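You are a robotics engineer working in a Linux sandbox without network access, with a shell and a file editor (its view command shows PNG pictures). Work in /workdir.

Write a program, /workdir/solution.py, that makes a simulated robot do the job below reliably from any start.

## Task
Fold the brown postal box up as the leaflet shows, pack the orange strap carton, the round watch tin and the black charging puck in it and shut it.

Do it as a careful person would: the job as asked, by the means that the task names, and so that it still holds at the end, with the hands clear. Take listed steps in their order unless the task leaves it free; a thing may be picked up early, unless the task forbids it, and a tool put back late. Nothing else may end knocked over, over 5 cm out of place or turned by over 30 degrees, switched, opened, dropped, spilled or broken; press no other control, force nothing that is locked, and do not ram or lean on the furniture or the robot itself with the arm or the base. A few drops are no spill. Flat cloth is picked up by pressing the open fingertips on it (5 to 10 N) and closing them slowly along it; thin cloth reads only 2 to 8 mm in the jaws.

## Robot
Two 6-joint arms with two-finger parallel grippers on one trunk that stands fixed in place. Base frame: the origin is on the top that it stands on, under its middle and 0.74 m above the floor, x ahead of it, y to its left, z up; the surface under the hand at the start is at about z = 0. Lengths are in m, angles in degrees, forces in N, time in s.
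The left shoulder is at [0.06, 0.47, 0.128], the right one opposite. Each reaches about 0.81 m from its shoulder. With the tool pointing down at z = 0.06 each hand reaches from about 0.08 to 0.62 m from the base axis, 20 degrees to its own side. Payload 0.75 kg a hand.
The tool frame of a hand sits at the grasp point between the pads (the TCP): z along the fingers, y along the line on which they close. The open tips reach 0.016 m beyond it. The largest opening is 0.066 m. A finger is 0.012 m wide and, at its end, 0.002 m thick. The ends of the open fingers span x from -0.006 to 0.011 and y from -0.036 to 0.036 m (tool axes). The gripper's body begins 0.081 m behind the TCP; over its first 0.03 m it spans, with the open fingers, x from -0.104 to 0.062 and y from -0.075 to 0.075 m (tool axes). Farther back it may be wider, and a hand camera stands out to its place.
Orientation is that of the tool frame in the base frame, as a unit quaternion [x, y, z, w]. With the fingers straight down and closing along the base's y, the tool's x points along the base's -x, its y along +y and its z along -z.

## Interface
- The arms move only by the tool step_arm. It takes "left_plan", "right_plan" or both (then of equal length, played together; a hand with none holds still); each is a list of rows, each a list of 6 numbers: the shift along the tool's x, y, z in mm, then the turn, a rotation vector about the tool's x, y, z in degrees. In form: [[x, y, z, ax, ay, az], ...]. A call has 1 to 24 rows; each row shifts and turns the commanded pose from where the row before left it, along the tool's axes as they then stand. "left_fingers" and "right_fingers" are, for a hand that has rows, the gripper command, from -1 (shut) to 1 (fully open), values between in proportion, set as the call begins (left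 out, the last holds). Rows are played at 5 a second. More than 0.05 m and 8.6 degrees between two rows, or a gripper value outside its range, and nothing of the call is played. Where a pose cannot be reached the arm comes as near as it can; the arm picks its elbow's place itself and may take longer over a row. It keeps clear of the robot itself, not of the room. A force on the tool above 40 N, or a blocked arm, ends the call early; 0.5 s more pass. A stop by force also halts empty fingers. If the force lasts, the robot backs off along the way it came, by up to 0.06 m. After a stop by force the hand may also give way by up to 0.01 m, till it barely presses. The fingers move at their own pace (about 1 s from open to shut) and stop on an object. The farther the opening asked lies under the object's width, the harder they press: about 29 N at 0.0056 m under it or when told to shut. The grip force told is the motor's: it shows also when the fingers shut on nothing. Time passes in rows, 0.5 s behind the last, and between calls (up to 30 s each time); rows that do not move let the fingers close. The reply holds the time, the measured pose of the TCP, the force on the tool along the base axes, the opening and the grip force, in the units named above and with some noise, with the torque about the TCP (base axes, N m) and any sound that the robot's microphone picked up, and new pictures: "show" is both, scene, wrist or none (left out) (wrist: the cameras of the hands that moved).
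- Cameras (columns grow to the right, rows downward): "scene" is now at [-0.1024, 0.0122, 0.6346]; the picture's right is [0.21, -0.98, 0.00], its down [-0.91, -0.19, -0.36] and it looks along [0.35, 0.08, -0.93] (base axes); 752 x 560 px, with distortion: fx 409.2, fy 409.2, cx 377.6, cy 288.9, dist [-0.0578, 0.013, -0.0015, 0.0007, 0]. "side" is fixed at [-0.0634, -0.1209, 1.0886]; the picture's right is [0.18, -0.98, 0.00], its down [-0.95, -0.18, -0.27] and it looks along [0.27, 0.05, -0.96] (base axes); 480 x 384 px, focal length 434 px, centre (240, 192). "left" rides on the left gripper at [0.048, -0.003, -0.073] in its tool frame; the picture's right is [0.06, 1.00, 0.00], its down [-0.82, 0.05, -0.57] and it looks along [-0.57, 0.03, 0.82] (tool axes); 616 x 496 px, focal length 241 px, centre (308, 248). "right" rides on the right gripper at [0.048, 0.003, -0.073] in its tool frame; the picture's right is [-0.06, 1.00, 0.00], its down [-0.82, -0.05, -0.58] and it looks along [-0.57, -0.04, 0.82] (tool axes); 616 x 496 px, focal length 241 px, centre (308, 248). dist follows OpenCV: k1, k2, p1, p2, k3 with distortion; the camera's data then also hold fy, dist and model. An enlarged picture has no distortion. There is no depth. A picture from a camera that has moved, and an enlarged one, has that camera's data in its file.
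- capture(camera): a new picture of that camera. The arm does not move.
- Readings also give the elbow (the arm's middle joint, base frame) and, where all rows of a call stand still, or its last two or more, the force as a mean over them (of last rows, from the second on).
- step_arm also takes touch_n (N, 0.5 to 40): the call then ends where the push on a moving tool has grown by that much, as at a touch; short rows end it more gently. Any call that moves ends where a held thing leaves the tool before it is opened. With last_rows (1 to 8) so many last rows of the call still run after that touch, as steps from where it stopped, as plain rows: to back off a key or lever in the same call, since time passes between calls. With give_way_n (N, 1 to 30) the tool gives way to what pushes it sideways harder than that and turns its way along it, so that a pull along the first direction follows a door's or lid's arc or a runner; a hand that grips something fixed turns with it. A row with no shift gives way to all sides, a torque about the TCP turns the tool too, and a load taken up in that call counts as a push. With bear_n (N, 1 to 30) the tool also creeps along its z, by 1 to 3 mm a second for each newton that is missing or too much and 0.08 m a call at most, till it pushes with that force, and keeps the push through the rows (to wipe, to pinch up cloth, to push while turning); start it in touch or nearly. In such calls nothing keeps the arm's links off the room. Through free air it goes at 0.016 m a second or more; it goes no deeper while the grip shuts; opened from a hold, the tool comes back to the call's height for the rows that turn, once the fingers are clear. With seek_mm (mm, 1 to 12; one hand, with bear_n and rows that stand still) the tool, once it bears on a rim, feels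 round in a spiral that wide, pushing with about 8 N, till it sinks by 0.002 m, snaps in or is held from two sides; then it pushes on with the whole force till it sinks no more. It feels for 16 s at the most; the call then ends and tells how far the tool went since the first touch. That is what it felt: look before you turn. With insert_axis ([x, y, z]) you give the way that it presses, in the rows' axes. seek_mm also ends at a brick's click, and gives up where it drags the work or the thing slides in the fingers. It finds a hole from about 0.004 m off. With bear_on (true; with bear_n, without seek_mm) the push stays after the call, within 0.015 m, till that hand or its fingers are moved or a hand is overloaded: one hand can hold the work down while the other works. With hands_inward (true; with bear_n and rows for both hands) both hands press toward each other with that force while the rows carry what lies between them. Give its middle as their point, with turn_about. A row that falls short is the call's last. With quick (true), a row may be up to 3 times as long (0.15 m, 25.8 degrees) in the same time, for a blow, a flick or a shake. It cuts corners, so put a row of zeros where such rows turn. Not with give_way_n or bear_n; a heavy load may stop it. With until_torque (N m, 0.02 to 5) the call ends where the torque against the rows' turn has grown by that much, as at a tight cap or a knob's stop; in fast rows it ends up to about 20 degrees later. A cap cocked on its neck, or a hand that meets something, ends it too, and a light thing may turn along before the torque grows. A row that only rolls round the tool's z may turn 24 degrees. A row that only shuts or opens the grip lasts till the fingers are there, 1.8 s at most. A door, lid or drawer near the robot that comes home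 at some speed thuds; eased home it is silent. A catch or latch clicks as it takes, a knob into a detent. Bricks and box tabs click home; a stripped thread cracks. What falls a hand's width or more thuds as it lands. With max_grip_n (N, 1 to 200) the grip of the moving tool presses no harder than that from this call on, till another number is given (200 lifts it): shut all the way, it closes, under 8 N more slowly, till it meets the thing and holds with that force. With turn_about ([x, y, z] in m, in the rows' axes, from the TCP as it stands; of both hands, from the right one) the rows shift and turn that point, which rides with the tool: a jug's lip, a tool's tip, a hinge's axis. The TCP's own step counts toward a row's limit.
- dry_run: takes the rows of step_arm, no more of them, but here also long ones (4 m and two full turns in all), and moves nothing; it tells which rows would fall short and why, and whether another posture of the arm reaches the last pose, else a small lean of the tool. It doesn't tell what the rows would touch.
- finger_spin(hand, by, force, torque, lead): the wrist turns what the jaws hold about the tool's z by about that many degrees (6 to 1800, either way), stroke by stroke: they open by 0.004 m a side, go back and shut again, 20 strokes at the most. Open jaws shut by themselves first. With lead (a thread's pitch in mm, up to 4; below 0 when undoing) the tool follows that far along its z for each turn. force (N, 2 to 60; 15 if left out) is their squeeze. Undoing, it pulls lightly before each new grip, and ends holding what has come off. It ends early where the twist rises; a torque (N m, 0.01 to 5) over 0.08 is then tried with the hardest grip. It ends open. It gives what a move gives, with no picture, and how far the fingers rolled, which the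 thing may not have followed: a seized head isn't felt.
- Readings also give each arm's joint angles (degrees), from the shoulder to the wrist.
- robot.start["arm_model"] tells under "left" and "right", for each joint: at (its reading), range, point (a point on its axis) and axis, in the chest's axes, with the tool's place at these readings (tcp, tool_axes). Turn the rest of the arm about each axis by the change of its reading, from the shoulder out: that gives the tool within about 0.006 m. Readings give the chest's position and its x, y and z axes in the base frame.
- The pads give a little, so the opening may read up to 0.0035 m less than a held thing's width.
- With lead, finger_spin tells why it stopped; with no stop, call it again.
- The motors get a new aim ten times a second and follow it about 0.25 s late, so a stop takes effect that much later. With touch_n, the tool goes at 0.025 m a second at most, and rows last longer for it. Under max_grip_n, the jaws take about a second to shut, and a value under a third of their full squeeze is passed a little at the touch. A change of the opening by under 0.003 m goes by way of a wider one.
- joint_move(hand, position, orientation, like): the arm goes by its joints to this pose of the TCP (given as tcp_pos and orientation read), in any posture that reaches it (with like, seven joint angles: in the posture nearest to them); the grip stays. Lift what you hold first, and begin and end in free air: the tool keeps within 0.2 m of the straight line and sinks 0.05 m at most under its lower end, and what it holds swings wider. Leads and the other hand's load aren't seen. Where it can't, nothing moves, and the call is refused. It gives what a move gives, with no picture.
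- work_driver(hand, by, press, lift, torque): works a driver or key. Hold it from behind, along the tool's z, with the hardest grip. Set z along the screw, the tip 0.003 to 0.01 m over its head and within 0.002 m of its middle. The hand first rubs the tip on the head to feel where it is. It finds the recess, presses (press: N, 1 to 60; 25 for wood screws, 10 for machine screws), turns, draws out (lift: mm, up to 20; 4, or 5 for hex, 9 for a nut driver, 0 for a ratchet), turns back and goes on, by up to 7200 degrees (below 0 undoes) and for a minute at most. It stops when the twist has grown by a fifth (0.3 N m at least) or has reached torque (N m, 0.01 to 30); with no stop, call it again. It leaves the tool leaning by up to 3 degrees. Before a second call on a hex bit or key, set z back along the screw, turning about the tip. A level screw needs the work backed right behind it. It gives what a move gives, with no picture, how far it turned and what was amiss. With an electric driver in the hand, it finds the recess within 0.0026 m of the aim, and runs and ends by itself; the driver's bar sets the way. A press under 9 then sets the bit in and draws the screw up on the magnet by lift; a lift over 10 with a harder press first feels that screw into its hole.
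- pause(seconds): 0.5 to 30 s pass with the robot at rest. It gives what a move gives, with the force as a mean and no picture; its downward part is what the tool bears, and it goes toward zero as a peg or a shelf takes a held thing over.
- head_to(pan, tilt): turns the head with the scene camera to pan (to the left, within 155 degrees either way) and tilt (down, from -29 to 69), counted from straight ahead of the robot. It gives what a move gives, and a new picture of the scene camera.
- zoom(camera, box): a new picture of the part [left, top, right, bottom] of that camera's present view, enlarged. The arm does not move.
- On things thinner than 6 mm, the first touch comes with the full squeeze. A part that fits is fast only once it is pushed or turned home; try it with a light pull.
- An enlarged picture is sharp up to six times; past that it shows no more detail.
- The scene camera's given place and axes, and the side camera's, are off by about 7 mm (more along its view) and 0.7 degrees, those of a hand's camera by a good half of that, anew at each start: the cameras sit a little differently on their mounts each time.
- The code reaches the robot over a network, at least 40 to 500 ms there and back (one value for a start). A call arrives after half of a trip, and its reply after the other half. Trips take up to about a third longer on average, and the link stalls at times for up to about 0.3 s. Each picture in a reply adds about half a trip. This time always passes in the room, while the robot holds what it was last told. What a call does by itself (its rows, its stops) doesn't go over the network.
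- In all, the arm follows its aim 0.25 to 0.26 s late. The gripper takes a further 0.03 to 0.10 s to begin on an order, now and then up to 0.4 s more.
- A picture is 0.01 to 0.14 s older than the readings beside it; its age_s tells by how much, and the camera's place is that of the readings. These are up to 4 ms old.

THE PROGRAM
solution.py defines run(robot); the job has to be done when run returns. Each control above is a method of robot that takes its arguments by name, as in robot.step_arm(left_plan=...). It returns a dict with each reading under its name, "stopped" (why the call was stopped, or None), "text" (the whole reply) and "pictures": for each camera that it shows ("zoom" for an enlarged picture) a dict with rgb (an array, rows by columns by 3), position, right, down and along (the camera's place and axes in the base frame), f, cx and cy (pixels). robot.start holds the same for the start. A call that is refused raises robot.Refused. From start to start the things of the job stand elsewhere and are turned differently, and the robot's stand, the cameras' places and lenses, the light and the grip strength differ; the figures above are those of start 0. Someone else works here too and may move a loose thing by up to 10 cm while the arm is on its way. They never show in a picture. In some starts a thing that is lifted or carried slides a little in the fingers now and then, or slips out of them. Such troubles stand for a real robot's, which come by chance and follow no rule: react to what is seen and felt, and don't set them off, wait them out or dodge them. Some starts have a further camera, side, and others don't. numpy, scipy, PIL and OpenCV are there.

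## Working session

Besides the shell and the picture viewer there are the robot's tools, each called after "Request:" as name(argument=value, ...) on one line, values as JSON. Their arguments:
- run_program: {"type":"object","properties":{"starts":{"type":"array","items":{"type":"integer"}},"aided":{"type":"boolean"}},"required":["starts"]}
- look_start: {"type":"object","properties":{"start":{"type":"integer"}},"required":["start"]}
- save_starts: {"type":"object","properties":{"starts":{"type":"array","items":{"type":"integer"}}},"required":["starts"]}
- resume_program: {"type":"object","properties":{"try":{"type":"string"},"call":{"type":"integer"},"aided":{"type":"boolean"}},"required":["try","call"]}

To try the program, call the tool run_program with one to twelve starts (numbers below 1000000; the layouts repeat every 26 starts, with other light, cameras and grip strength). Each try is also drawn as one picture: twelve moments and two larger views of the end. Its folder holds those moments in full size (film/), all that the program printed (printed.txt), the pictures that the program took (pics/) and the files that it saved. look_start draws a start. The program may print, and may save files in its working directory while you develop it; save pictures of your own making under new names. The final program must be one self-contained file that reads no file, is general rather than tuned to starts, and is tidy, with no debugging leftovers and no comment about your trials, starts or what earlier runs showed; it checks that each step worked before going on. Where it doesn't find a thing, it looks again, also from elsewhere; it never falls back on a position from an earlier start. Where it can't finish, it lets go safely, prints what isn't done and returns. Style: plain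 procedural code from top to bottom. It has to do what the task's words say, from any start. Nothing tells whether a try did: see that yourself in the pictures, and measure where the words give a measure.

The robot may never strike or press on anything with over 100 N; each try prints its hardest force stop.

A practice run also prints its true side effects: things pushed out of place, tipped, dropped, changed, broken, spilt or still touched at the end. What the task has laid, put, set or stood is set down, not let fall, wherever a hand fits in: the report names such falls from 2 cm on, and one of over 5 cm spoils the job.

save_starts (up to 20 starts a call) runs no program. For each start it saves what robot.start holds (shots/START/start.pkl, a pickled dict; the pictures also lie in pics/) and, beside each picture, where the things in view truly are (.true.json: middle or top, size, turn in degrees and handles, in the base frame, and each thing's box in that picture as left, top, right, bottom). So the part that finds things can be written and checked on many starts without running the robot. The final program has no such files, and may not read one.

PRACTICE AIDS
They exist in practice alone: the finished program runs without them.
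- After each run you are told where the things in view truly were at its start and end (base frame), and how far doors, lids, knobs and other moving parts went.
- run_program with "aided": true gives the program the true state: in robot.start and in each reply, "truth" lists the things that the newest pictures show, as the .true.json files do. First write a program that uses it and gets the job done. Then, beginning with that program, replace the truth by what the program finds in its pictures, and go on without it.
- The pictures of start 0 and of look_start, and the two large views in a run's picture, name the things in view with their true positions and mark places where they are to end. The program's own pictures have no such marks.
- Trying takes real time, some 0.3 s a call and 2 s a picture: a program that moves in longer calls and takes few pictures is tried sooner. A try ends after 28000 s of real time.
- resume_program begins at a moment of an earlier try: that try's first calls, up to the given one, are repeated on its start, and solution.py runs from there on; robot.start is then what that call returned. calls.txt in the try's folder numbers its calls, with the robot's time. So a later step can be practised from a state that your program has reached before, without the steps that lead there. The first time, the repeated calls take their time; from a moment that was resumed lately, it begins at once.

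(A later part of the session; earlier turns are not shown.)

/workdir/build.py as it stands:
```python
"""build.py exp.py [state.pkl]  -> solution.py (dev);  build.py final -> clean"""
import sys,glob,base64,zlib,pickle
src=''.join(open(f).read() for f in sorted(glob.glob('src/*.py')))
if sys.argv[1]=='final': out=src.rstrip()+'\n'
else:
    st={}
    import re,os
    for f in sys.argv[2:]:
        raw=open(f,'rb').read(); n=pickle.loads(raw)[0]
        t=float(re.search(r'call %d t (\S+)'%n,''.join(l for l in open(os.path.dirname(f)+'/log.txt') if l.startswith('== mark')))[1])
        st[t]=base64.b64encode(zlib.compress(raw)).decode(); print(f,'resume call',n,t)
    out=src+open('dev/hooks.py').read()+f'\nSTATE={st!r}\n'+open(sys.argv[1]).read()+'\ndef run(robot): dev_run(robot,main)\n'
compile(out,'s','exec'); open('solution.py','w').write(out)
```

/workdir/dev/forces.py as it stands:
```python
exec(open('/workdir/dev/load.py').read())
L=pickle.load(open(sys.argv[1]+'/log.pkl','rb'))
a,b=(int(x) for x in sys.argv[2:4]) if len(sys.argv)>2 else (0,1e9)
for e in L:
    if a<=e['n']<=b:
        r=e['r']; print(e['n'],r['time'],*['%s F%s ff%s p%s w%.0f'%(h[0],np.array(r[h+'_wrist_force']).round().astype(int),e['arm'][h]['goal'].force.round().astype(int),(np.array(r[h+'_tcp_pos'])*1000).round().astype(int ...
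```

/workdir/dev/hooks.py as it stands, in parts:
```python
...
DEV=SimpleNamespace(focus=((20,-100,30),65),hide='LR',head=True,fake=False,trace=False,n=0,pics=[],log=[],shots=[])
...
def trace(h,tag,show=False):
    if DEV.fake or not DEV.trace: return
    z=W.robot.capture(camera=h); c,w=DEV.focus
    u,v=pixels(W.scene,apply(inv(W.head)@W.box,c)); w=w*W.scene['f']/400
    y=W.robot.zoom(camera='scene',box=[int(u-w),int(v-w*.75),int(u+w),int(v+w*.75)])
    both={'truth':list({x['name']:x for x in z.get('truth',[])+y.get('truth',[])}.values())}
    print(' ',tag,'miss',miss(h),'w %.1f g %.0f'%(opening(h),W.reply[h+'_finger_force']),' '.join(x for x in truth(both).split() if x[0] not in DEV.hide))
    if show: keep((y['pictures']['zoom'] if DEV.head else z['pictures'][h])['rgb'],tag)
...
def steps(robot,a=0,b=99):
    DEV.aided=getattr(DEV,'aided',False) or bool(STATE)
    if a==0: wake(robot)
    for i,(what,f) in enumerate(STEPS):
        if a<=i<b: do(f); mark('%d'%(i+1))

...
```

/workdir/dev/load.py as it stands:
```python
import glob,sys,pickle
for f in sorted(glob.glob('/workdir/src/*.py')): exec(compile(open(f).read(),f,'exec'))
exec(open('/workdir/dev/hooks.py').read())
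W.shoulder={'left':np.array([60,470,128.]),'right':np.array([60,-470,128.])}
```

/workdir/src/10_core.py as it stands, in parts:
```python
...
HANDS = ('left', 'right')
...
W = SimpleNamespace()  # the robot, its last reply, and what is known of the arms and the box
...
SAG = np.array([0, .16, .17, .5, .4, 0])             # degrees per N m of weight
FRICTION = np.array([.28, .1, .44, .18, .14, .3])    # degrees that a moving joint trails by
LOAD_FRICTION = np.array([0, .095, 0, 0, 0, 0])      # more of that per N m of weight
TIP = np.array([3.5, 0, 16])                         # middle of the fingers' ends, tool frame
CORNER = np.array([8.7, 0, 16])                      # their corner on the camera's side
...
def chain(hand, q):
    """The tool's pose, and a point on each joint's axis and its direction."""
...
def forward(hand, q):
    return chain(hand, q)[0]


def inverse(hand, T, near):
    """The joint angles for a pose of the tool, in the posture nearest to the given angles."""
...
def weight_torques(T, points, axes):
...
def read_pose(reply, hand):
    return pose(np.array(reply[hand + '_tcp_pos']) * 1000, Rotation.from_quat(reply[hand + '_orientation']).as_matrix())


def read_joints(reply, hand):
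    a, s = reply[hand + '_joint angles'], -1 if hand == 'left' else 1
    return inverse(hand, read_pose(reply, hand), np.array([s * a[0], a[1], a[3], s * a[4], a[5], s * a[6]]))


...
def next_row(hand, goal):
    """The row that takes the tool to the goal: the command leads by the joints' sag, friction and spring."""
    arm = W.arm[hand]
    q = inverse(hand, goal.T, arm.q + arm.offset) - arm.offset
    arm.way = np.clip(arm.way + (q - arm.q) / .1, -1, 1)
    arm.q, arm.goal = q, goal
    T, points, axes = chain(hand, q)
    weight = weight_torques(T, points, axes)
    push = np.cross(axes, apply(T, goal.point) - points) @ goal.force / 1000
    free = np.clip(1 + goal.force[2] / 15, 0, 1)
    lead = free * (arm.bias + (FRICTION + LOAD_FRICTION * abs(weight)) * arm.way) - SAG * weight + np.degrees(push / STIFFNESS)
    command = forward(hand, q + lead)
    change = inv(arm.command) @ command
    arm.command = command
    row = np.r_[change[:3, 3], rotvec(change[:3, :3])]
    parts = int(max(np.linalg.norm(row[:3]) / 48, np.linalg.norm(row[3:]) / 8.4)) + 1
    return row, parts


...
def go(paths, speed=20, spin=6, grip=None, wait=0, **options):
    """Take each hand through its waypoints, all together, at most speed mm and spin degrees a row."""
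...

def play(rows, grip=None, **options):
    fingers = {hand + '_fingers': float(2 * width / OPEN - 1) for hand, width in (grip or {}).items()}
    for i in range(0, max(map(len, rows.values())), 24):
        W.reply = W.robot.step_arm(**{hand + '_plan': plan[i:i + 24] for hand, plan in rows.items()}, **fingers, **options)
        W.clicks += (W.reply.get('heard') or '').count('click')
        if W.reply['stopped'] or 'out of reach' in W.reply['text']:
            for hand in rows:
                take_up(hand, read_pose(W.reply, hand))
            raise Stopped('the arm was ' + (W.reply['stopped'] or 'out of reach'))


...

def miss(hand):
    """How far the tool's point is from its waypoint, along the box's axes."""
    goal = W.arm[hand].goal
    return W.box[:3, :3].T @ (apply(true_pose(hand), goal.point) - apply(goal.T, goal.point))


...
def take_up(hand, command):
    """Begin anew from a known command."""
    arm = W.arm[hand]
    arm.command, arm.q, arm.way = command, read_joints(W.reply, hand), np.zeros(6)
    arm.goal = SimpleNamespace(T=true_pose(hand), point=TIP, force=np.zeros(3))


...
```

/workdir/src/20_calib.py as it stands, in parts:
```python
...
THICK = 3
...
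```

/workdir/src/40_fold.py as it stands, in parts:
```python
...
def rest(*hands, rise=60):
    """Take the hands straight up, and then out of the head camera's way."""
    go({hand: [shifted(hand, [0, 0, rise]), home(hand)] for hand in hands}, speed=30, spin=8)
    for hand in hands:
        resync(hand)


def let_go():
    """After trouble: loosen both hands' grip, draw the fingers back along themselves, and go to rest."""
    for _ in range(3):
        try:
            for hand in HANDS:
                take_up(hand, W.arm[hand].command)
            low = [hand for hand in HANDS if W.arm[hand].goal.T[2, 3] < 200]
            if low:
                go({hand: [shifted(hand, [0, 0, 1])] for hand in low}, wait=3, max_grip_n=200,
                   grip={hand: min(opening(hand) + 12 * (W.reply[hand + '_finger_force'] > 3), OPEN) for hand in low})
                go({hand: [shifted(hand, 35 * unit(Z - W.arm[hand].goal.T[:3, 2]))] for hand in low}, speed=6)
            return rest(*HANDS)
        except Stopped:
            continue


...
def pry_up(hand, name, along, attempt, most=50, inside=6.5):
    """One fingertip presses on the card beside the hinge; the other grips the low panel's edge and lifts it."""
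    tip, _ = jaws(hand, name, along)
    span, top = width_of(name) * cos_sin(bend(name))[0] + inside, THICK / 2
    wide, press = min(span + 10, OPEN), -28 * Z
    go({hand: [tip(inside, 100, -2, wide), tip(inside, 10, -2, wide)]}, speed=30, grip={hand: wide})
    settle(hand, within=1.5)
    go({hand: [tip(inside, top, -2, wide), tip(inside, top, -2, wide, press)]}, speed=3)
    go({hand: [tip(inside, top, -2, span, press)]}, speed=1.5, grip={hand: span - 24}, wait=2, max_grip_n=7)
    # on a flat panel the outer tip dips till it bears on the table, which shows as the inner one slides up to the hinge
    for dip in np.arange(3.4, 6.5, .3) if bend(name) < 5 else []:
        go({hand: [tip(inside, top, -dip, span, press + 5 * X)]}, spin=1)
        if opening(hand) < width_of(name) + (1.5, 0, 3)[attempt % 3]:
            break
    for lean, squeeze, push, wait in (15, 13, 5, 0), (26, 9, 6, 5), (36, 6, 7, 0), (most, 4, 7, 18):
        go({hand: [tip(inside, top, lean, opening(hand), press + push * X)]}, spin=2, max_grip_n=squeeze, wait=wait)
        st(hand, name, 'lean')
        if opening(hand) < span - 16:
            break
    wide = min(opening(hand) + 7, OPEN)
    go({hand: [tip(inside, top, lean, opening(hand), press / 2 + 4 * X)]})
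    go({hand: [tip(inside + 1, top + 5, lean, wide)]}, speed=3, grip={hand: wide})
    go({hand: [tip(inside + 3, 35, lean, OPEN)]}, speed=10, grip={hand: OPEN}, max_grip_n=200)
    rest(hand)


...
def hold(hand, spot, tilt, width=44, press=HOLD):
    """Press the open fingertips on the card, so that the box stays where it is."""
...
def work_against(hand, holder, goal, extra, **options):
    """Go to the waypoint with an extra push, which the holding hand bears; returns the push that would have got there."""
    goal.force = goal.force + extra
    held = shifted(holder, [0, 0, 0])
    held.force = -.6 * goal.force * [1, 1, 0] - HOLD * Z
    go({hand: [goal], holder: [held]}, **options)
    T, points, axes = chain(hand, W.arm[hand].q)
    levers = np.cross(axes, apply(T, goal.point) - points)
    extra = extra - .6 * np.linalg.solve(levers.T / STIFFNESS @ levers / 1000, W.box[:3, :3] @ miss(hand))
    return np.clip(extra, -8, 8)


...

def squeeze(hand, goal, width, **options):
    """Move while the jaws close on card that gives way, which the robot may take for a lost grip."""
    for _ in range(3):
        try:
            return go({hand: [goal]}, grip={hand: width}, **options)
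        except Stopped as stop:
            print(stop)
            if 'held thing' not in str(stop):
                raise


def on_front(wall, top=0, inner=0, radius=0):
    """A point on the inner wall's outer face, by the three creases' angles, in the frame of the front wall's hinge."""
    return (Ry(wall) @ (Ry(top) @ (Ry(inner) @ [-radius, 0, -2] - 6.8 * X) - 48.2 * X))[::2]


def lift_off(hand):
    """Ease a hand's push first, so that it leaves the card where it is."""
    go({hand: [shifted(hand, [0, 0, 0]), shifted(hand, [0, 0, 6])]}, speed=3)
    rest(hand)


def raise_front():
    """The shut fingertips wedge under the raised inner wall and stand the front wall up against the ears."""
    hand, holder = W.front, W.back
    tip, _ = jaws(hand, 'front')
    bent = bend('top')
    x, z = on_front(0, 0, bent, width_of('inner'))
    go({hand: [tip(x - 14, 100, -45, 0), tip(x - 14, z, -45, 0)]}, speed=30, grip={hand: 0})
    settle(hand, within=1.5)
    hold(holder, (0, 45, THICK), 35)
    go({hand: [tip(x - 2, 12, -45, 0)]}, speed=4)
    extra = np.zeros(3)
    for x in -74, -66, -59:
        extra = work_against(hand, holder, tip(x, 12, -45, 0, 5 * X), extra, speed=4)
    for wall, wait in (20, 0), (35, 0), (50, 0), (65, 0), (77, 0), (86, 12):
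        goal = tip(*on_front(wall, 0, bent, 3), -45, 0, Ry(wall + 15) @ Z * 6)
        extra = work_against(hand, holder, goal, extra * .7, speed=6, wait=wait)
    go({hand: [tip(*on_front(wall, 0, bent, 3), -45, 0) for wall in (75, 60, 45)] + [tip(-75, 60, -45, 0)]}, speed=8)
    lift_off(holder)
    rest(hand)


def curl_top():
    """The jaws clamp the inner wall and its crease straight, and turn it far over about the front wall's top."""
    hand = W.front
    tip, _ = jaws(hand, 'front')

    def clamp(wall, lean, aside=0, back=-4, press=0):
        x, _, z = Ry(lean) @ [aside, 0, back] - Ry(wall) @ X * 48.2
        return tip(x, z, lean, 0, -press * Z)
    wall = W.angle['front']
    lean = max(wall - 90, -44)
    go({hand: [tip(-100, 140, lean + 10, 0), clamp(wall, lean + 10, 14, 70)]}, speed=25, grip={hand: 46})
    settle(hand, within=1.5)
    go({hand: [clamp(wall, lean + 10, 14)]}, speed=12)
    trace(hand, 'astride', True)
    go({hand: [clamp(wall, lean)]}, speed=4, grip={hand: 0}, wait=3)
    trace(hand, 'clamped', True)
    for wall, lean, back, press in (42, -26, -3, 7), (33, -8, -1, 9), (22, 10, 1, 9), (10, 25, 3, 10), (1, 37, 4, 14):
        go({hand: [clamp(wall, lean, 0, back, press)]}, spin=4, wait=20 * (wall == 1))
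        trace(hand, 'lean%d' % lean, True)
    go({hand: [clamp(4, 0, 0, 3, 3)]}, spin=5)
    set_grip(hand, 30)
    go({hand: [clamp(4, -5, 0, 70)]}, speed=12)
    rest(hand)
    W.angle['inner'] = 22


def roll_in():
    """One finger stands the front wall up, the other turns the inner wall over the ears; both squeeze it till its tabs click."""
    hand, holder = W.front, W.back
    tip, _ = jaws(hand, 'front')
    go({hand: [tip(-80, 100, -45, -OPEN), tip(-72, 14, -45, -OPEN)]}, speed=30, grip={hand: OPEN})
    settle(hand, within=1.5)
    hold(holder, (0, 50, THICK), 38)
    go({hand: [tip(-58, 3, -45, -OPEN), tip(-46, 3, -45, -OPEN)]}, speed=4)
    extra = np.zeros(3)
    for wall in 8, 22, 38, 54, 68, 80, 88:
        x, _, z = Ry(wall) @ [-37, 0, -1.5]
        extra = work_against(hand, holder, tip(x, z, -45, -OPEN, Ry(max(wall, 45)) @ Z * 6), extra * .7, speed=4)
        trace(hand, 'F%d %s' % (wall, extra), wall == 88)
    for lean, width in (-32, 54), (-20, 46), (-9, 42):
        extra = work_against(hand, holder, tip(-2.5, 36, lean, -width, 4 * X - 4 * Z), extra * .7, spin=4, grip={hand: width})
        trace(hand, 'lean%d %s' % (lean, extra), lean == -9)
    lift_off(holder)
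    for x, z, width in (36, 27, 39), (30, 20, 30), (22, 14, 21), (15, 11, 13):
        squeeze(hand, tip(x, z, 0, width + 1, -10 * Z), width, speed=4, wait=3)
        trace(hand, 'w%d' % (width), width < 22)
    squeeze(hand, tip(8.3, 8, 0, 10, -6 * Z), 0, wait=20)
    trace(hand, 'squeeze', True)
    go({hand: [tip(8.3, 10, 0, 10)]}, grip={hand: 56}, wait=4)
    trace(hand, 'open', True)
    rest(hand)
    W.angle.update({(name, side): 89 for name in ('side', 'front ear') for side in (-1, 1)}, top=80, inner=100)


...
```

```bash
cd /workdir; sed -n '/== mark 5/,/== mark 9/p' runs/054_start30/log.txt | grep -v locate | cut -c1-150 | head -30; python3 dev/forces.py runs/054_start30 686 696 | cut -c1-130;  python3 dev/forces.py runs/054_start40 $(grep '> shut_lid' runs/054_start40/log.txt | awk '{print $4+6, $4+30}') | cut -c1-130
```

```text
== mark 5 call 364 t 717.9
> twist_ear right ('back ear', -1) 148 call 366
> twist_ear right ('back ear', 1) 148 call 375
LOOK t797 189,-100,177 mv 1,1,-0 sh 0.63 Lb=89 Rb=87 | err -0,1,-0.4 | true R=92 Lb=86 Rb=86 
== mark 6 call 398 t 804.4
> carry_box 9 call 398
LOOK t829 163,11,180 mv -1,3,-0 sh 0.75  | err -1,1,0.0 | true Lb=86 T=87 
> pry_up right flap 0 0 call 417
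LOOK t883 164,17,179 mv -2,-5,-0 sh 0.71 flap=32 | err -0,2,0.6 | true T=87 flap=28 
> raise_back call 446
LOOK t939 174,23,178 mv -10,-7,-2 sh 0.70 B=36 flap=15 | err -0,1,0.7 | true T=87 lid=0 flap=12 
== mark 7 call 471 t 947.3
> twist_wing -1 153 call 473
LOOK t1009 177,26,176 mv -2,-3,-2 sh 0.73 B=36 flap=6 Lw=89 | err -1,1,-0.1 | true T=87 flap=4 Lw=89 
> twist_wing 1 153 call 502
LOOK t1080 178,27,177 mv -1,-1,1 sh 0.79 B=37 flap=-4 Rw=85 | err -1,1,-0.2 | true T=87 flap=-4 Rw=86 
> twist_flap 120 call 529
LOOK t1142 178,28,177 mv 0,-1,0 sh 0.74 B=28 lid=3 flap=68 | err -1,2,-0.1 | true T=87 lid=0 flap=68 
== mark 8 call 555 t 1150.5
> pack strap carton call 558
LOOK t1150 178,28,177 mv 0,-0,0 sh 0.71  | err -1,2,-0.1 | true T=87 lid=0 
  at strap carton [-0.5  0.1 -0.5]
  down strap carton [-0.4  0.4 -1.7] 24.9
LOOK t1197 178,28,177 mv 0,-0,-0 sh 0.74  | err -1,1,-0.1 | true T=87 lid=0 
> pack watch tin call 592
LOOK t1197 178,28,177 mv 0,-0,0 sh 0.73  | err -0,1,-0.1 | true T=87 lid=0 
  at watch tin [-0.3  0.8  0.1]
  down watch tin [ 0.6 -0.2 -1. ] 52.6
LOOK t1252 178,27,177 mv -0,1,-0 sh 0.75  | err -0,2,-0.2 | true T=87 lid=0 
> pack charging puck call 628
686 1349.5 l F[ 1  1 19] ff[  0  -5 -23] p[193 104  68] w0 r F[-2 -8 -1] ff[0 2 0] p[176 -54 156] w0 
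687 1352.4 l F[ 0  0 19] ff[  0  -5 -23] p[193 104  68] w0 r F[-2 -8  2] ff[ 0  3 -2] p[179  -8 142] w0 
688 1354.5 l F[ 0  0 19] ff[  0  -5 -23] p[193 104  68] w0 r F[1 0 6] ff[ 0  4 -4] p[178  -5 124] w0 
689 1356.0 l F[ 1  0 18] ff[  0  -5 -23] p[192 105  66] w0 r F[ -4 -13   9] ff[ 0  4 -5] p[180  -1 119] w0 
690 1357.6 l F[ 0  0 18] ff[  0  -5 -23] p[192 105  65] w0 r F[ -2 -12  19] ff[ 0  3 -5] p[180  -1 119] w0 
691 1359.1 l F[-1  1 14] ff[  0  -6 -20] p[192 105  66] w0 r F[ -3 -17  22] ff[ 0  4 -8] p[180   0 119] w0 
692 1361.1 l F[-3  3 13] ff[  0  -6 -20] p[190 102  66] w0 r F[ -3 -13  20] ff[  0   6 -11] p[180   0 119] w0 
693 1362.9 l F[-2  5 14] ff[  0  -6 -20] p[187 100  66] w0 r F[-1 -8 18] ff[  0   7 -11] p[180   0 118] w0 
694 1365.0 l F[-3  8 11] ff[  0  -6 -20] p[184  96  65] w0 r F[ -4 -17  20] ff[  0   6 -11] p[180   0 118] w0 
695 1366.3 l F[-3  8 11] ff[  0  -6 -20] p[185  97  64] w0 r F[ -5 -24  28] ff[  0   6 -14] p[180   1 118] w0 
696 1367.7 l F[0 3 1] ff[  0  -6 -20] p[186  98  64] w0 r F[ 0 -2  1] ff[  0   4 -14] p[180   2 120] w0 stopped in row 2 (right ha
672 1126.9 l F[ 1 -1 20] ff[  0  -5 -23] p[176 109  60] w0 r F[0 0 3] ff[0 0 0] p[ 167 -207   50] w0 
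673 1132.7 l F[ 1  0 21] ff[  0  -5 -23] p[176 109  60] w0 r F[-4 -7 -1] ff[0 2 0] p[181 -55 154] w0 
674 1135.4 l F[ 2  0 21] ff[  0  -5 -23] p[176 109  60] w0 r F[-3 -7  1] ff[ 0  3 -2] p[184  -8 138] w0 
675 1137.1 l F[ 1  0 22] ff[  0  -5 -23] p[176 109  60] w0 r F[ 1 -1  6] ff[ 0  4 -4] p[185  -5 121] w0 
676 1138.4 l F[ 0 -1 21] ff[  0  -5 -23] p[176 109  60] w0 r F[-3 -7  5] ff[ 0  4 -5] p[186  -1 110] w0 
677 1139.8 l F[ 1  0 20] ff[  0  -5 -23] p[176 109  60] w0 r F[0 2 6] ff[ 0  3 -5] p[186  -1 101] w0 
678 1140.9 l F[ 1  1 17] ff[  0  -6 -20] p[176 108  60] w0 r F[0 0 6] ff[ 0  4 -8] p[186  -1  98] w0 
679 1142.5 l F[-1  5 14] ff[  0  -6 -20] p[180 108  61] w0 r F[-1 -3  6] ff[  0   6 -11] p[186  -2  98] w0 
680 1144.0 l F[-2  5 14] ff[  0  -6 -20] p[184 107  62] w0 r F[ 2 -3  9] ff[  0   7 -11] p[186  -3 100] w0 
681 1145.8 l F[-2  7 15] ff[  0  -6 -20] p[188 104  64] w0 r F[ 0 -4  7] ff[  0   6 -11] p[186  -2  98] w0 
682 1146.9 l F[-1  7 16] ff[  0  -6 -20] p[188 104  64] w0 r F[ 0 -2  8] ff[  0   6 -14] p[187   0  90] w0 
683 1148.1 l F[-1  4 16] ff[  0  -6 -20] p[188 104  64] w0 r F[-1 -4  6] ff[  0   4 -14] p[187  -1  82] w0 
684 1149.4 l F[-1  7 17] ff[  0  -6 -20] p[189 105  64] w0 r F[-3 -9  8] ff[ 0  2 -7] p[187   1  83] w0 
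685 1153.0 l F[ 5 -8 -2] ff[0 0 0] p[185 129  76] w0 r F[-3 -6  4] ff[ 0  2 -7] p[187   2  80] w0 
686 1158.0 l F[ 4 -2  3] ff[0 0 0] p[232 408 247] w0 r F[-1 -5  5] ff[ 0  2 -7] p[187   2  80] w0 
688 1161.0 l F[ 2 -1  4] ff[0 0 0] p[232 408 244] w0 r F[-2 -3  5] ff[0 0 0] p[188   5  73] w0 
689 1166.5 l F[ 2 -1  2] ff[0 0 0] p[231 408 244] w0 r F[-1 -2  4] ff[0 0 0] p[188   6  73] w0 
690 1170.5 l F[ 0 -2  2] ff[0 0 0] p[231 408 244] w0 r F[-1 -1  4] ff[0 0 0] p[187   6  73] w0 
691 1171.8 l F[ 2 -1  3] ff[0 0 0] p[231 408 244] w0 r F[ 1  1 -6] ff[0 0 0] p[188   6  80] w0 
692 1176.1 l F[ 1 -2  1] ff[0 0 0] p[231 408 243] w0 r F[ 0  1 -5] ff[0 0 0] p[ 227 -392  246] w0 
```

```bash
cd /workdir; cp -r src bak/src_0420; python3 - <<'E'
exec(open('dev/load.py').read())
import re
for d in sorted(glob.glob('runs/054_start*')):
    L=pickle.load(open(d+'/log.pkl','rb')); txt=open(d+'/log.txt').read(); o=[]
    for m in re.finditer(r'> pry_up (\w+) (\S+( -?1\))?).* call (\d+)',txt):
        h,n=m[1],int(m[4]); F=[np.linalg.norm(e['r'][h+'_wrist_force']) for e in L if n<e['n']<n+22 and abs(e['arm'][h]['goal'].force[2])>20]
        if F: o.append('%s%s %.0f/%.0f'%(m[2][:5].strip("('"),(m[3] or '').strip(') '),F[0],max(F)))
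    print(d[5:],o)
E
```

```text
054_start1 ['sid-1 27/32', 'sid1 26/36', 'inner 27/35', 'inner 28/33', 'flap 24/37']
054_start13 ['sid-1 20/28', 'sid-1 23/30', 'sid1 20/32', 'inner 25/30', 'inner 21/30', 'flap 25/39', 'flap 22/37']
054_start30 ['sid-1 22/29', 'sid1 21/31', 'inner 23/31', 'inner 21/30', 'flap 18/30']
054_start31 ['sid-1 28/33', 'sid1 30/36', 'inner 29/34', 'inner 28/36']
054_start33 ['sid-1 25/30', 'sid1 22/32', 'inner 25/31', 'inner 27/31', 'flap 24/34']
054_start34 ['sid-1 23/31', 'sid1 21/33', 'inner 26/32', 'inner 25/30', 'flap 21/35']
054_start35 ['sid-1 24/31', 'sid1 23/31', 'inner 23/32', 'inner 23/31', 'flap 17/38']
054_start36 ['sid-1 24/33', 'sid1 27/36', 'inner 27/27', 'inner 26/33', 'inner 24/32', 'flap 23/39']
054_start37 ['sid-1 26/28', 'sid-1 25/32', 'sid1 23/31', 'inner 25/31', 'inner 22/30']
054_start38 []
054_start40 ['sid-1 25/31', 'sid1 24/32', 'inner 24/32', 'inner 22/31', 'flap 21/36']
054_start41 ['sid-1 24/32', 'sid1 21/31', 'inner 26/31', 'inner 23/32', 'flap 24/35']
```

```bash
cd /workdir; python3 - <<'E'
def sub(f,a,b):
    s=open(f).read(); assert s.count(a)==1,(f,a,s.count(a)); open(f,'w').write(s.replace(a,b))
C,F,P,S,R='src/10_core.py','src/40_fold.py','src/50_pack.py','src/60_shut.py','src/70_run.py'
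sub(C,"TIP = np.array([3.5","WRIST_RANGE = (-104.5, 125.5)                        # of the fifth joint\nTIP = np.array([3.5")
sub(C,"    command = forward(hand, q + lead)\n","    aimed = q + lead\n    aimed[4] = np.clip(aimed[4], *WRIST_RANGE)\n    command = forward(hand, aimed)\n")
sub(C,"def play(rows, grip=None, **options):","def play(rows, grip=None, exact=True, **options):")
sub(C,"        if W.reply['stopped'] or 'out of reach' in W.reply['text']:","        if W.reply['stopped'] or exact and 'out of reach' in W.reply['text']:")
sub(C,"""def miss(hand):""","""def load(hand):
    return np.linalg.norm(W.reply[hand + '_wrist_force'])


def miss(hand):""")
sub(F,"for hand in hands}, speed=30, spin=8)\n    for hand in hands:\n        resync","for hand in hands}, speed=30, spin=8, exact=False)\n    for hand in hands:\n        resync")
sub(F,"wait=3, max_grip_n=200,\n","wait=3, exact=False, max_grip_n=200,\n")
sub(F,"for hand in low}, speed=6)","for hand in low}, speed=6, exact=False)")
sub(F,"""press + 5 * X)]}, spin=1)
""","""press + 5 * X)]}, spin=1)
        press = press * min(1, 34 / load(hand))
""")
sub(F,"""def squeeze(hand, goal, width, **options):
    \"\"\"Move while the jaws close on card that gives way, which the robot may take for a lost grip.\"\"\"
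    for _ in range(3):
        try:
            return go({hand: [goal]}, grip={hand: width}, **options)
        except Stopped as stop:
            print(stop)
""","""def squeeze(hand, goal, width, **options):
    \"\"\"Move while the jaws close on card that gives way, which the robot may take for a lost grip.\"\"\"
    for _ in range(3):
        try:
            return go({hand: [goal]}, grip={hand: width}, **options)
        except Stopped as stop:
""")
sub(F,"""    for wall, lean, back, press in (42, -26, -3, 7), (33, -8, -1, 9), (22, 10, 1, 9), (10, 25, 3, 10), (1, 37, 4, 14):
        go({hand: [clamp(wall, lean, 0, back, press)]}, spin=4, wait=20 * (wall == 1))
""","""    for wall, lean, back, press in ((42, -26, -3, 7), (30, -22, -2, 8), (15, -18, 0, 9), (1, -12, 2, 14),
                                    (0, 10, 3, 20), (0, 25, 3, 22), (0, 40, 4, 22)):
        go({hand: [clamp(wall, lean, 0, back, press)]}, spin=4, wait=20 * (lean == 40))
""")
sub(F,"    hold(holder, (0, 50, THICK), 38)","    hold(holder, (0, 58, THICK), 42)")
sub(F,"""    lift_off(holder)
    for x, z, width in (36, 27, 39), (30, 20, 30), (22, 14, 21), (15, 11, 13):
        squeeze(hand, tip(x, z, 0, width + 1, -10 * Z), width, speed=4, wait=3)
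        trace(hand, 'w%d' % (width), width < 22)
""","""    for x, z, width in (35, 33, 37), (29, 26, 30), (22, 19, 22), (15, 13, 14):
        squeeze(hand, tip(x, z, 0, width + 1, -4 * Z), width, speed=3, wait=2)
        trace(hand, 'w%d' % (width), True)
""")
sub(F,"""    trace(hand, 'open', True)
    rest(hand)
""","""    trace(hand, 'open', True)
    rest(hand)
    lift_off(holder)
""")
E
cat > exp.py <<'E'
def main(robot):
    W.angle.update(front=50,inner=25,top=5); curl_top(); W.angle.update(front=14,top=57); roll_in()
E
python3 dev/dry.py runs/054_start37/state_4.pkl
```

```text
l curl_top:263 < g:147 < main:2 {'sing': 16} [-67, 14, 119, -60, 16, -18]
l curl_top:267 < g:147 < main:2 {'lim': 0, 'sing': 19, 'jump': -15, 'card': 3} [-77, 69, 23, 8, 126, -75]
l curl_top:269 < g:147 < main:2 {'jump': -14, 'card': 2} [-73, 29, 89, -3, 62, -74]
l roll_in:280 < g:147 < main:2 {'sing': 17, 'jump': -14} [-65, 11, 126, -90, 17, 14]
r hold:169 < roll_in:282 < g:147 {'jump': -16} [55, -2, 148, 97, 22, -128]
l roll_in:283 < g:147 < main:2 {'sing': 15} [-67, 16, 121, -91, 15, 14]
l work_against:180 < roll_in:287 < g:147 {'sing': 15} [-69, 17, 110, -60, 17, -20]
l work_against:180 < roll_in:290 < g:147 {'sing': 19} [-74, 32, 76, -6, 62, -74]
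r rest:14 < lift_off:225 < roll_in:300 {'jump': -23} [22, -32, 116, 0, 96, -26]
time 92.19999999999997
```

```bash
cd /workdir; sed -i 's/(0, 40, 4, 22)/(0, 37, 4, 22)/; s/wait=20 \* (lean == 40)/wait=20 * (lean == 37)/' src/40_fold.py; python3 dev/dry.py runs/054_start37/state_4.pkl | head -3; cat > exp.py <<'E'
def main(robot):
    DEV.trace=True; DEV.hide='LR'; DEV.focus=((0,-85,30),75)
    steps(robot,4,5)
E
python3 build.py exp.py runs/054_start37/state_4.pkl
```

```text
l curl_top:263 < g:147 < main:2 {'sing': 16} [-67, 14, 119, -60, 16, -18]
l curl_top:267 < g:147 < main:2 {'sing': 19, 'jump': -15, 'card': 3} [-77, 63, 34, 6, 119, -76]
l curl_top:269 < g:147 < main:2 {'card': 2} [-73, 29, 89, -3, 62, -74]
runs/054_start37/state_4.pkl resume call 314 517.5
```

Request:
resume_program(try="054_start37", call=314, aided=true)

```text
start 37: the program ran to its end; ended at 704 s after 178 calls; force stops 0; side effects: none; picture: runs/058_start37/film.png
truly, at the start (base frame, m): brown postal box middle [0.205, -0.108, 0.002], turned 177.0 degrees; orange strap carton middle [0.149, 0.258, 0.013], turned 110.0 degrees; brown postal box inside top [0.205, -0.109, 0.003], turned 177.0 degrees; round watch tin middle [0.076, 0.236, 0.014], turned 107.0 degrees; black charging puck middle [0.217, 0.28, 0.013], turned 107.0 degrees; brown postal box left front ear middle [0.321, -0.016, 0.002], turned to -0.0 degrees (shut 90.0, open 0.0); brown postal box wall top middle [0.212, 0.015, 0.002], turned to -0.0 degrees (shut 90.0, open 0.0); brown postal box front wall middle [0.211, -0.012, 0.002], turned to -0.0 degrees (shut 90.0, open 0.0); brown postal box inner wall middle [0.214, 0.042, 0.002], turned to 0.0 degrees (shut 90.0, open 0.0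); postal box leaflet middle [0.481, -0.04, 0.133], turned -95.0 degrees; brown postal box left side middle [0.316, -0.114, 0.002], turned to 0.0 degrees (shut 90.0, open 0.0); brown postal box right front ear middle [0.1, -0.004, 0.002], turned to -0.0 degrees (shut 90.0, open 0.0); brown postal box left back ear middle [0.31, -0.209, 0.002], turned to 0.0 degrees (shut 90.0, open 0.0); brown postal box right side middle [0.095, -0.101, 0.002], turned to 0.0 degrees (shut 90.0, open 0.0); brown postal box back wall middle [0.2, -0.203, 0.002], turned to -0.0 degrees (shut 90.0, open 0.0); goods tray middle [0.149, 0.258, 0.006], turned 107.0 degrees
truly, at the end (base frame, m): brown postal box middle [0.189, -0.116, 0.002], turned 177.0 degrees; orange strap carton middle [0.149, 0.258, 0.013], turned 110.0 degrees; brown postal box inside top [0.189, -0.118, 0.003], turned 177.0 degrees; round watch tin middle [0.076, 0.236, 0.014], turned 107.0 degrees; black charging puck middle [0.217, 0.28, 0.013], turned 107.0 degrees; brown postal box lid flap middle [0.176, -0.388, 0.002], turned to 0.4 degrees (shut 90.0, open 0.0); brown postal box left lid wing middle [0.28, -0.31, 0.002], turned to 0.3 degrees (shut 90.0, open 0.0); brown postal box lid middle [0.18, -0.302, 0.002], turned to -0.0 degrees (shut 90.0, open 0.0); goods tray middle [0.149, 0.258, 0.006], turned 107.0 degrees; brown postal box left back ear middle [0.275, -0.216, 0.025], turned to -0.8 degrees (shut 90.0, open 0.0); brown postal box right lid wing middle [0.08, -0.3, 0.002], turned to 0.3 degrees (shut 90.0, open 0.0); brown postal box back wall middle [0.184, -0.212, 0.002], turned to 0.0 degrees (shut 90.0, open 0.0); brown postal box right back ear middle [0.094, -0.207, 0.025], turned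 to -0.8 degrees (shut 90.0, open 0.0); brown postal box left side middle [0.279, -0.12, 0.025], turned to 80.6 degrees (shut 90.0, open 0.0); brown postal box right side middle [0.098, -0.112, 0.025], turned to 80.9 degrees (shut 90.0, open 0.0); brown postal box inner wall middle [0.193, -0.036, 0.06], turned to 35.0 degrees (shut 90.0, open 0.0)
truly, parts that move: brown postal box left front ear turns from 90 (shut) to 0 (open) degrees: -0 at the start, -0 to 99.9 on the way, 86.1 at the end; brown postal box wall top turns from 90 (shut) to 0 (open) degrees: -0 at the start, -0 to 96.3 on the way, 56.4 at the end; brown postal box front wall turns from 90 (shut) to 0 (open) degrees: -0 at the start, -0 to 90.8 on the way, 51.4 at the end; brown postal box inner wall turns from 90 (shut) to 0 (open) degrees: 0 at the start, 0 to 65.5 on the way, 35 at the end; brown postal box left side turns from 90 (shut) to 0 (open) degrees: 0 at the start, 0 to 90 on the way, 80.6 at the end; brown postal box right front ear turns from 90 (shut) to 0 (open) degrees: -0 at the start, -0 to 99.1 on the way, 86.2 at the end; brown postal box left back ear turns from 90 (shut) to 0 (open) degrees: 0 at the start, -0.9 to 0 on the way, -0.8 at the end; brown postal box right side turns from 90 (shut) to 0 (open) degrees: 0 at the start, 0 to 90 on the way, 80.9 at the end
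   # end dbox 1,-0,-1 L=81 R=81 I=35
```

```bash
cd /workdir; cut -c1-170 runs/058_start37/log.txt
```

```text
> curl_top call 314
  astride miss [ 0.1 -0.4 -0.1] w 46.1 g 0 dbox 0,-0,-0 F=44 T=1 I=39
  clamped miss [1.  0.8 0.6] w 2.5 g 23 dbox 1,4,-0 F=40 T=2 I=10
  lean-26 miss [ 0.3 -0.9 -1.9] w 4.0 g 23 dbox 0,3,-0 F=36 T=14 I=23
  lean-22 miss [ 0.1 -1.5 -2.7] w 4.3 g 23 dbox 0,3,-0 F=24 T=17 I=32
  lean-18 miss [ 0.2 -1.2 -1.7] w 4.3 g 23 dbox 1,2,-0 F=13 T=28 I=36
  lean-12 miss [ 0.2 -2.3 -2.3] w 4.7 g 23 dbox 1,-0,-0 T=43 I=40
  lean10 miss [ 0.2 -3.3 -1.5] w 4.3 g 23 dbox 1,-0,-0 T=64 I=41
  lean25 miss [ 0.2 -3.6 -0.4] w 4.0 g 23 dbox 1,-0,-0 T=82 I=42
  lean37 miss [-0.  -2.9 -0.4] w 3.6 g 23 dbox 0,1,-0 T=96 I=39
LOOK t558 185,-106,179 mv 0,10,-0 sh 0.74 F=12 T=57 | err -1,0,0.3 | true  
> roll_in call 356
  F8 [-0.2  2.8 -1.5] miss [0.8 5.9 7.3] w 65.9 g 0 dbox 1,1,-0 F=25 T=53 I=25
  F22 [-0.3  5.5 -0.8] miss [2.  4.6 4. ] w 65.9 g 0 dbox 1,1,-0 F=32 T=53 I=25
  F38 [ 0.1  5.1 -0.8] miss [1.9 2.1 2. ] w 65.9 g 0 dbox 1,1,-0 F=41 T=53 I=25
  F54 [ 0.7  2.9 -2.2] miss [1.8 1.7 3.1] w 65.9 g 0 dbox 1,1,-0 TILT 1 z0.002 F=54 T=53 I=25
  F68 [ 0.7  2.7 -1.7] miss [1.4 1.4 1.4] w 65.9 g 0 dbox 1,1,-0 F=67 T=53 I=25
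  F80 [ 0.4  3.6 -0.8] miss [1.3 1.7 1. ] w 65.9 g 0 dbox 1,1,-0 F=80 T=53 I=25
  F88 [0.3 3.  0.2] miss [ 0.9 -0.3 -1.4] w 65.9 g 0 dbox 1,1,-0 F=84 T=51 I=25
  lean-32 [0.1 2.3 1. ] miss [-0.1 -1.  -2.1] w 54.0 g 0 dbox 1,1,-0 F=84 T=49 I=36
  lean-20 [-0.3  3.3  1.9] miss [-0.3  1.3 -0.8] w 46.1 g 0 dbox 1,1,-0 F=89 T=54 I=40
  lean-9 [-0.4  3.5  1.7] miss [0.2 1.8 0.4] w 42.1 g 0 dbox 1,1,-0 F=91 T=60 I=45
  w37 miss [ 0.5 -0.9 -2.8] w 37.1 g 0 dbox 1,1,-0 F=87 T=80 I=49
   STOP call 395 t 600.9 stopped in row 3 (left hand): the held thing left the tool; the commanded pose is now the  squeeze:934 < roll_in:1016 < g:1639
  w30 miss [0.2 0.8 6.5] w 31.0 g 3 dbox 1,1,-0 TILT 2 z0.004 F=88 T=84 I=50 B=2
  w22 miss [-1.9  3.4  9.4] w 22.3 g 3 dbox -0,5,-1 F=88 T=92 I=56
  w14 miss [-1.6  4.7 15.4] w 16.6 g 11 dbox -0,6,-1 F=89 T=96 I=62
  squeeze miss [-1.6  8.8 20.4] w 15.8 g 23 dbox -0,6,-1 F=89 T=96 I=64
  open miss [-0.8  9.8 20.5] w 55.8 g 0 dbox -0,6,-1 F=86 T=79 I=46
LOOK t628 185,-112,178 mv -0,6,-1 sh 0.63 F=52 | err -0,0,0.5 | true L=81 R=81 I=34 
> roll_in call 423
  F8 [-0.2  0.6 -3.6] miss [-2.   5.4  9.6] w 65.9 g 0 dbox 1,1,-0 F=63 T=63 I=35
  F22 [-0.1  1.2 -4.6] miss [-0.5  3.8  6.3] w 65.9 g 0 dbox 1,1,-0 F=58 T=61 I=35
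  F38 [ 0.3  0.9 -5.3] miss [1.1 3.1 5.2] w 65.9 g 0 dbox 1,1,-0 F=51 T=56 I=34
  F54 [ 0.9 -1.2 -6.9] miss [0.8 2.1 5.7] w 65.9 g 0 dbox 1,1,-0 F=59 T=56 I=34
  F68 [ 0.9 -0.7 -5.2] miss [1.3 0.9 1.1] w 65.9 g 1 dbox 1,1,-0 F=67 T=56 I=34
  F80 [ 0.7 -0.2 -3.6] miss [0.7 0.4 0.2] w 65.9 g 1 dbox 1,1,-0 F=78 T=54 I=33
  F88 [ 0.6 -0.5 -2.2] miss [ 0.2 -0.7 -1.2] w 65.9 g 1 dbox 1,1,-0 F=83 T=52 I=33
  lean-32 [ 0.   0.  -0.1] miss [-1.  -1.8 -3.6] w 54.0 g 0 dbox 1,1,-0 F=83 T=49 I=38
  lean-20 [-0.4  1.1  0.6] miss [-1.5  0.6 -0.4] w 46.1 g 1 dbox 1,1,-0 F=88 T=54 I=41
  lean-9 [-0.4  0.4 -0.4] miss [-1.1  0.1  1.8] w 42.1 g 0 dbox 1,1,-0 F=87 T=62 I=45
  w37 miss [-1.4 -2.  -0.9] w 37.4 g 1 dbox 1,1,-0 F=87 T=75 I=53
  w30 miss [-1.2 -1.5 -0.6] w 28.8 g 2 dbox 1,1,-0 F=87 T=85 I=56
   STOP call 466 t 674.7 stopped in row 5 (left hand): the held thing left the tool; the commanded pose is now the  squeeze:934 < roll_in:1016 < g:1639
  w22 miss [-3.9  0.4  9.2] w 22.3 g 2 dbox -1,3,-1 F=88 T=93 I=54
  w14 miss [-4.4  2.9 15.4] w 16.6 g 11 dbox -1,4,-1 F=90 T=96 I=62
  squeeze miss [-4.5  6.1 20.6] w 15.5 g 23 dbox -1,4,-1 F=89 T=94 I=66
  open miss [-3.6  7.2 21.4] w 55.4 g 0 dbox -1,4,-1 F=85 T=78 I=47
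LOOK t700 186,-116,177 mv -1,4,-1 sh 0.61 F=52 | err -1,0,0.5 | true L=81 R=81 I=35 
EXC Failed('the panel front stays at 52 degrees') bring:1382 < fold_inner_wall:1434 < do:1475 < steps:1634
   # end dbox 1,-0,-1 L=81 R=81 I=35
```

View /workdir/runs/058_start37/sheet.jpg

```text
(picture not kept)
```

```bash
cd /workdir; python3 dev/forces.py runs/058_start37 388 412 | cut -c1-140; python3 - <<'E'
exec(open('dev/load.py').read())
L=pickle.load(open('runs/058_start37/log.pkl','rb'))
for e in L:
    if 388<=e['n']<=412 or 460<=e['n']<=470:
        r=e['r']; q=read_joints(r,'left'); a=e['arm']['left']; qc=inverse('left',a['cmd'],q)
        T,p,ax=chain('left',q); w=weight_torques(T,p,ax)
        print(e['n'],'cmd-q',np.round(qc-q,2).tolist(),'sag',np.round(-SAG*w,2).tolist(),'fr',np.round((FRICTION+LOAD_FRICTION*abs(w))[1:3],2).tolist(), np.round(q,2)[1:3].tolist(), r['left_finger_force'],bool(r['stopped']))
E
```

```text
389 596.2 l F[-2 11  2] ff[ 0 -2 -3] p[189 -53  61] w42 r F[ 1 -6 20] ff[  0   1 -23] p[ 185 -170   19] w44 
392 598.8 l F[-2 12  1] ff[ 0  0 -4] p[188 -51  51] w37 r F[ 1 -3 18] ff[  0   1 -23] p[ 185 -170   19] w44 
395 600.9 l F[-1  5  0] ff[ 0  0 -4] p[189 -48  47] w34 r F[-1 -3  2] ff[  0   1 -23] p[ 185 -170   19] w44 stopped in row 3 (left hand): th
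396 602.4 l F[  4 -13  -1] ff[ 0  0 -4] p[189 -50  53] w31 r F[-1 -4  1] ff[  0   1 -23] p[ 185 -170   20] w44 
399 604.8 l F[  4 -14   0] ff[ 0  0 -4] p[191 -50  49] w22 r F[-1 -2  0] ff[  0   1 -23] p[ 186 -170   19] w44 
402 607.1 l F[  3 -10   4] ff[ 0  0 -4] p[190 -48  49] w17 r F[-1 -1  0] ff[  0   1 -23] p[ 186 -170   19] w44 
405 612.9 l F[ 2 -6  7] ff[ 0  0 -6] p[190 -47  49] w16 r F[ 0 -1  1] ff[  0   1 -23] p[ 186 -170   19] w44 
408 615.6 l F[ 1 -8  0] ff[0 0 0] p[190 -48  51] w56 r F[ 0 -2  1] ff[  0   1 -23] p[ 186 -170   19] w44 
411 620.8 l F[-1 -1 -4] ff[0 0 0] p[232 389 247] w56 r F[ 0 -2  1] ff[  0   1 -23] p[ 186 -170   19] w44 
389 cmd-q [-0.54, -0.15, -0.96, -0.16, 0.18, -0.08] sag [-0.0, -1.23, -0.59, 0.01, -0.05, 0.0] fr [0.83, 0.44] [33.83, 73.13] 0.0 False
392 cmd-q [-0.3, -0.25, -0.91, 0.02, 0.15, -0.29] sag [-0.0, -1.3, -0.58, 0.02, -0.01, 0.0] fr [0.87, 0.44] [40.91, 61.7] 0.1 False
395 cmd-q [-0.08, -1.61, 0.62, -0.32, -1.18, 0.12] sag [-0.0, -1.3, -0.58, 0.02, -0.01, 0.0] fr [0.87, 0.44] [40.88, 62.54] 0.4 True
396 cmd-q [0.1, -0.83, 0.24, -0.18, -0.58, 0.22] sag [-0.0, -1.29, -0.58, 0.02, -0.01, 0.0] fr [0.87, 0.44] [40.03, 62.92] 3.2 False
399 cmd-q [-0.08, -0.65, 0.46, -0.07, -0.18, 0.28] sag [-0.0, -1.29, -0.58, 0.02, -0.02, 0.0] fr [0.87, 0.44] [39.6, 64.53] 3.1 False
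402 cmd-q [-0.01, -0.22, 0.88, -0.09, -0.69, 0.21] sag [-0.0, -1.28, -0.58, 0.02, -0.02, 0.0] fr [0.86, 0.44] [38.91, 65.77] 10.6 False
405 cmd-q [0.02, 0.55, 1.19, 0.19, -0.15, 0.09] sag [-0.0, -1.27, -0.58, 0.02, -0.02, 0.0] fr [0.85, 0.44] [37.96, 67.54] 23.2 False
408 cmd-q [0.03, -0.5, 0.31, 0.25, 0.11, 0.22] sag [-0.0, -1.27, -0.58, 0.02, -0.02, 0.0] fr [0.85, 0.44] [37.86, 67.32] 0.4 False
411 cmd-q [-1.13, -0.13, -1.06, 1.33, 0.52, -0.91] sag [-0.0, -0.2, -0.6, -0.04, -0.03, 0.0] fr [0.22, 0.44] [-33.33, 116.75] 0.2 False
460 cmd-q [-0.15, 0.22, -1.61, 0.12, 0.86, -0.18] sag [-0.0, -1.32, -0.58, 0.02, -0.01, 0.0] fr [0.88, 0.44] [41.95, 59.46] 0.6 False
463 cmd-q [0.05, -1.39, -0.31, 0.06, 0.07, -0.01] sag [-0.0, -1.32, -0.58, 0.02, -0.01, 0.0] fr [0.88, 0.44] [42.02, 60.61] 1.9 False
466 cmd-q [0.3, -0.88, -0.53, -0.06, 0.17, 0.22] sag [-0.0, -1.3, -0.58, 0.02, -0.01, 0.0] fr [0.87, 0.44] [41.22, 62.74] 0.8 True
467 cmd-q [-0.07, 0.45, -0.07, -0.13, -0.49, -0.05] sag [-0.0, -1.31, -0.58, 0.02, -0.01, 0.0] fr [0.88, 0.44] [41.18, 61.64] 1.8 False
470 cmd-q [0.05, -0.44, 1.05, -0.05, -0.88, -0.09] sag [-0.0, -1.3, -0.58, 0.02, -0.02, 0.0] fr [0.87, 0.44] [40.48, 62.91] 10.6 False
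```

```bash
cd /workdir; python3 - <<'E'
def sub(f,a,b):
    s=open(f).read(); assert s.count(a)==1,(f,a,s.count(a)); open(f,'w').write(s.replace(a,b))
C,F,P,S,R='src/10_core.py','src/40_fold.py','src/50_pack.py','src/60_shut.py','src/70_run.py'
sub(C,"""            for hand in rows:
                take_up(hand, read_pose(W.reply, hand))
""","""            # a stop drops both hands' commands to where they are, and then the arms sink a little
            for hand in HANDS if W.reply['stopped'] else rows:
                q = read_joints(W.reply, hand)
                take_up(hand, forward(hand, q - .4 * SAG * weight_torques(*chain(hand, q))))
""")
s=open(F).read()
a=s.index('def squeeze('); b=s.index('def on_front(')
s=s[:a]+'''def squeeze(hand, holder, goal, width, extra, wait=2):
    """Work against the holder while the jaws close on card that gives way, which the robot may take for a lost grip."""
    for tries_left in 3, 2, 1, 0:
        try:
            return work_against(hand, holder, goal, extra, speed=3, grip={hand: width}, wait=wait)
        except Stopped as stop:
            if 'held thing' not in str(stop) or not tries_left:
                raise


'''+s[b:]
open(F,'w').write(s)
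sub(F,"""    goal.force = goal.force + extra
    held = shifted""","""    goal = SimpleNamespace(T=goal.T, point=goal.point, force=goal.force + extra)
    held = shifted""")
sub(F,"""    for x, z, width in (35, 33, 37), (29, 26, 30), (22, 19, 22), (15, 13, 14):
        squeeze(hand, tip(x, z, 0, width + 1, -4 * Z), width, speed=3, wait=2)
        trace(hand, 'w%d' % (width), True)
    squeeze(hand, tip(8.3, 8, 0, 10, -6 * Z), 0, wait=20)
""","""    # the last push has to come low on the inner wall, so that its tabs ride over the floor
    for z, width in (33, 37), (24, 30), (15, 25), (10, 20), (9, 20):
        extra = squeeze(hand, holder, tip(width - 2, z, 0, width, -4 * Z), width, extra)
        trace(hand, 'w%d %s' % (width, extra), z < 20)
    squeeze(hand, holder, tip(8.3, 8, 0, 10, -5 * Z), 0, extra, wait=20)
""")
sub(F,"trace(hand, 'F%d %s' % (wall, extra), wall == 88)","")
sub(F,"trace(hand, 'lean%d %s' % (lean, extra), lean == -9)","trace(hand, 'lean%d %s' % (lean, extra))")
s=open(F).read().replace("speed=4)\n        \n","speed=4)\n").replace("trace(hand, 'lean%d' % lean, True)","trace(hand, 'lean%d' % lean)").replace("trace(hand, 'astride', True)","trace(hand, 'astride')").replace("trace(hand, 'clamped', True)","trace(hand, 'clamped')"); open(F,'w').write(s)
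E
grep -n "LOOK t558" runs/058_start37/log.txt; python3 build.py exp.py runs/054_start37/state_4.pkl
```

```text
11:LOOK t558 185,-106,179 mv 0,10,-0 sh 0.74 F=12 T=57 | err -1,0,0.3 | true  
runs/054_start37/state_4.pkl resume call 314 517.5
```

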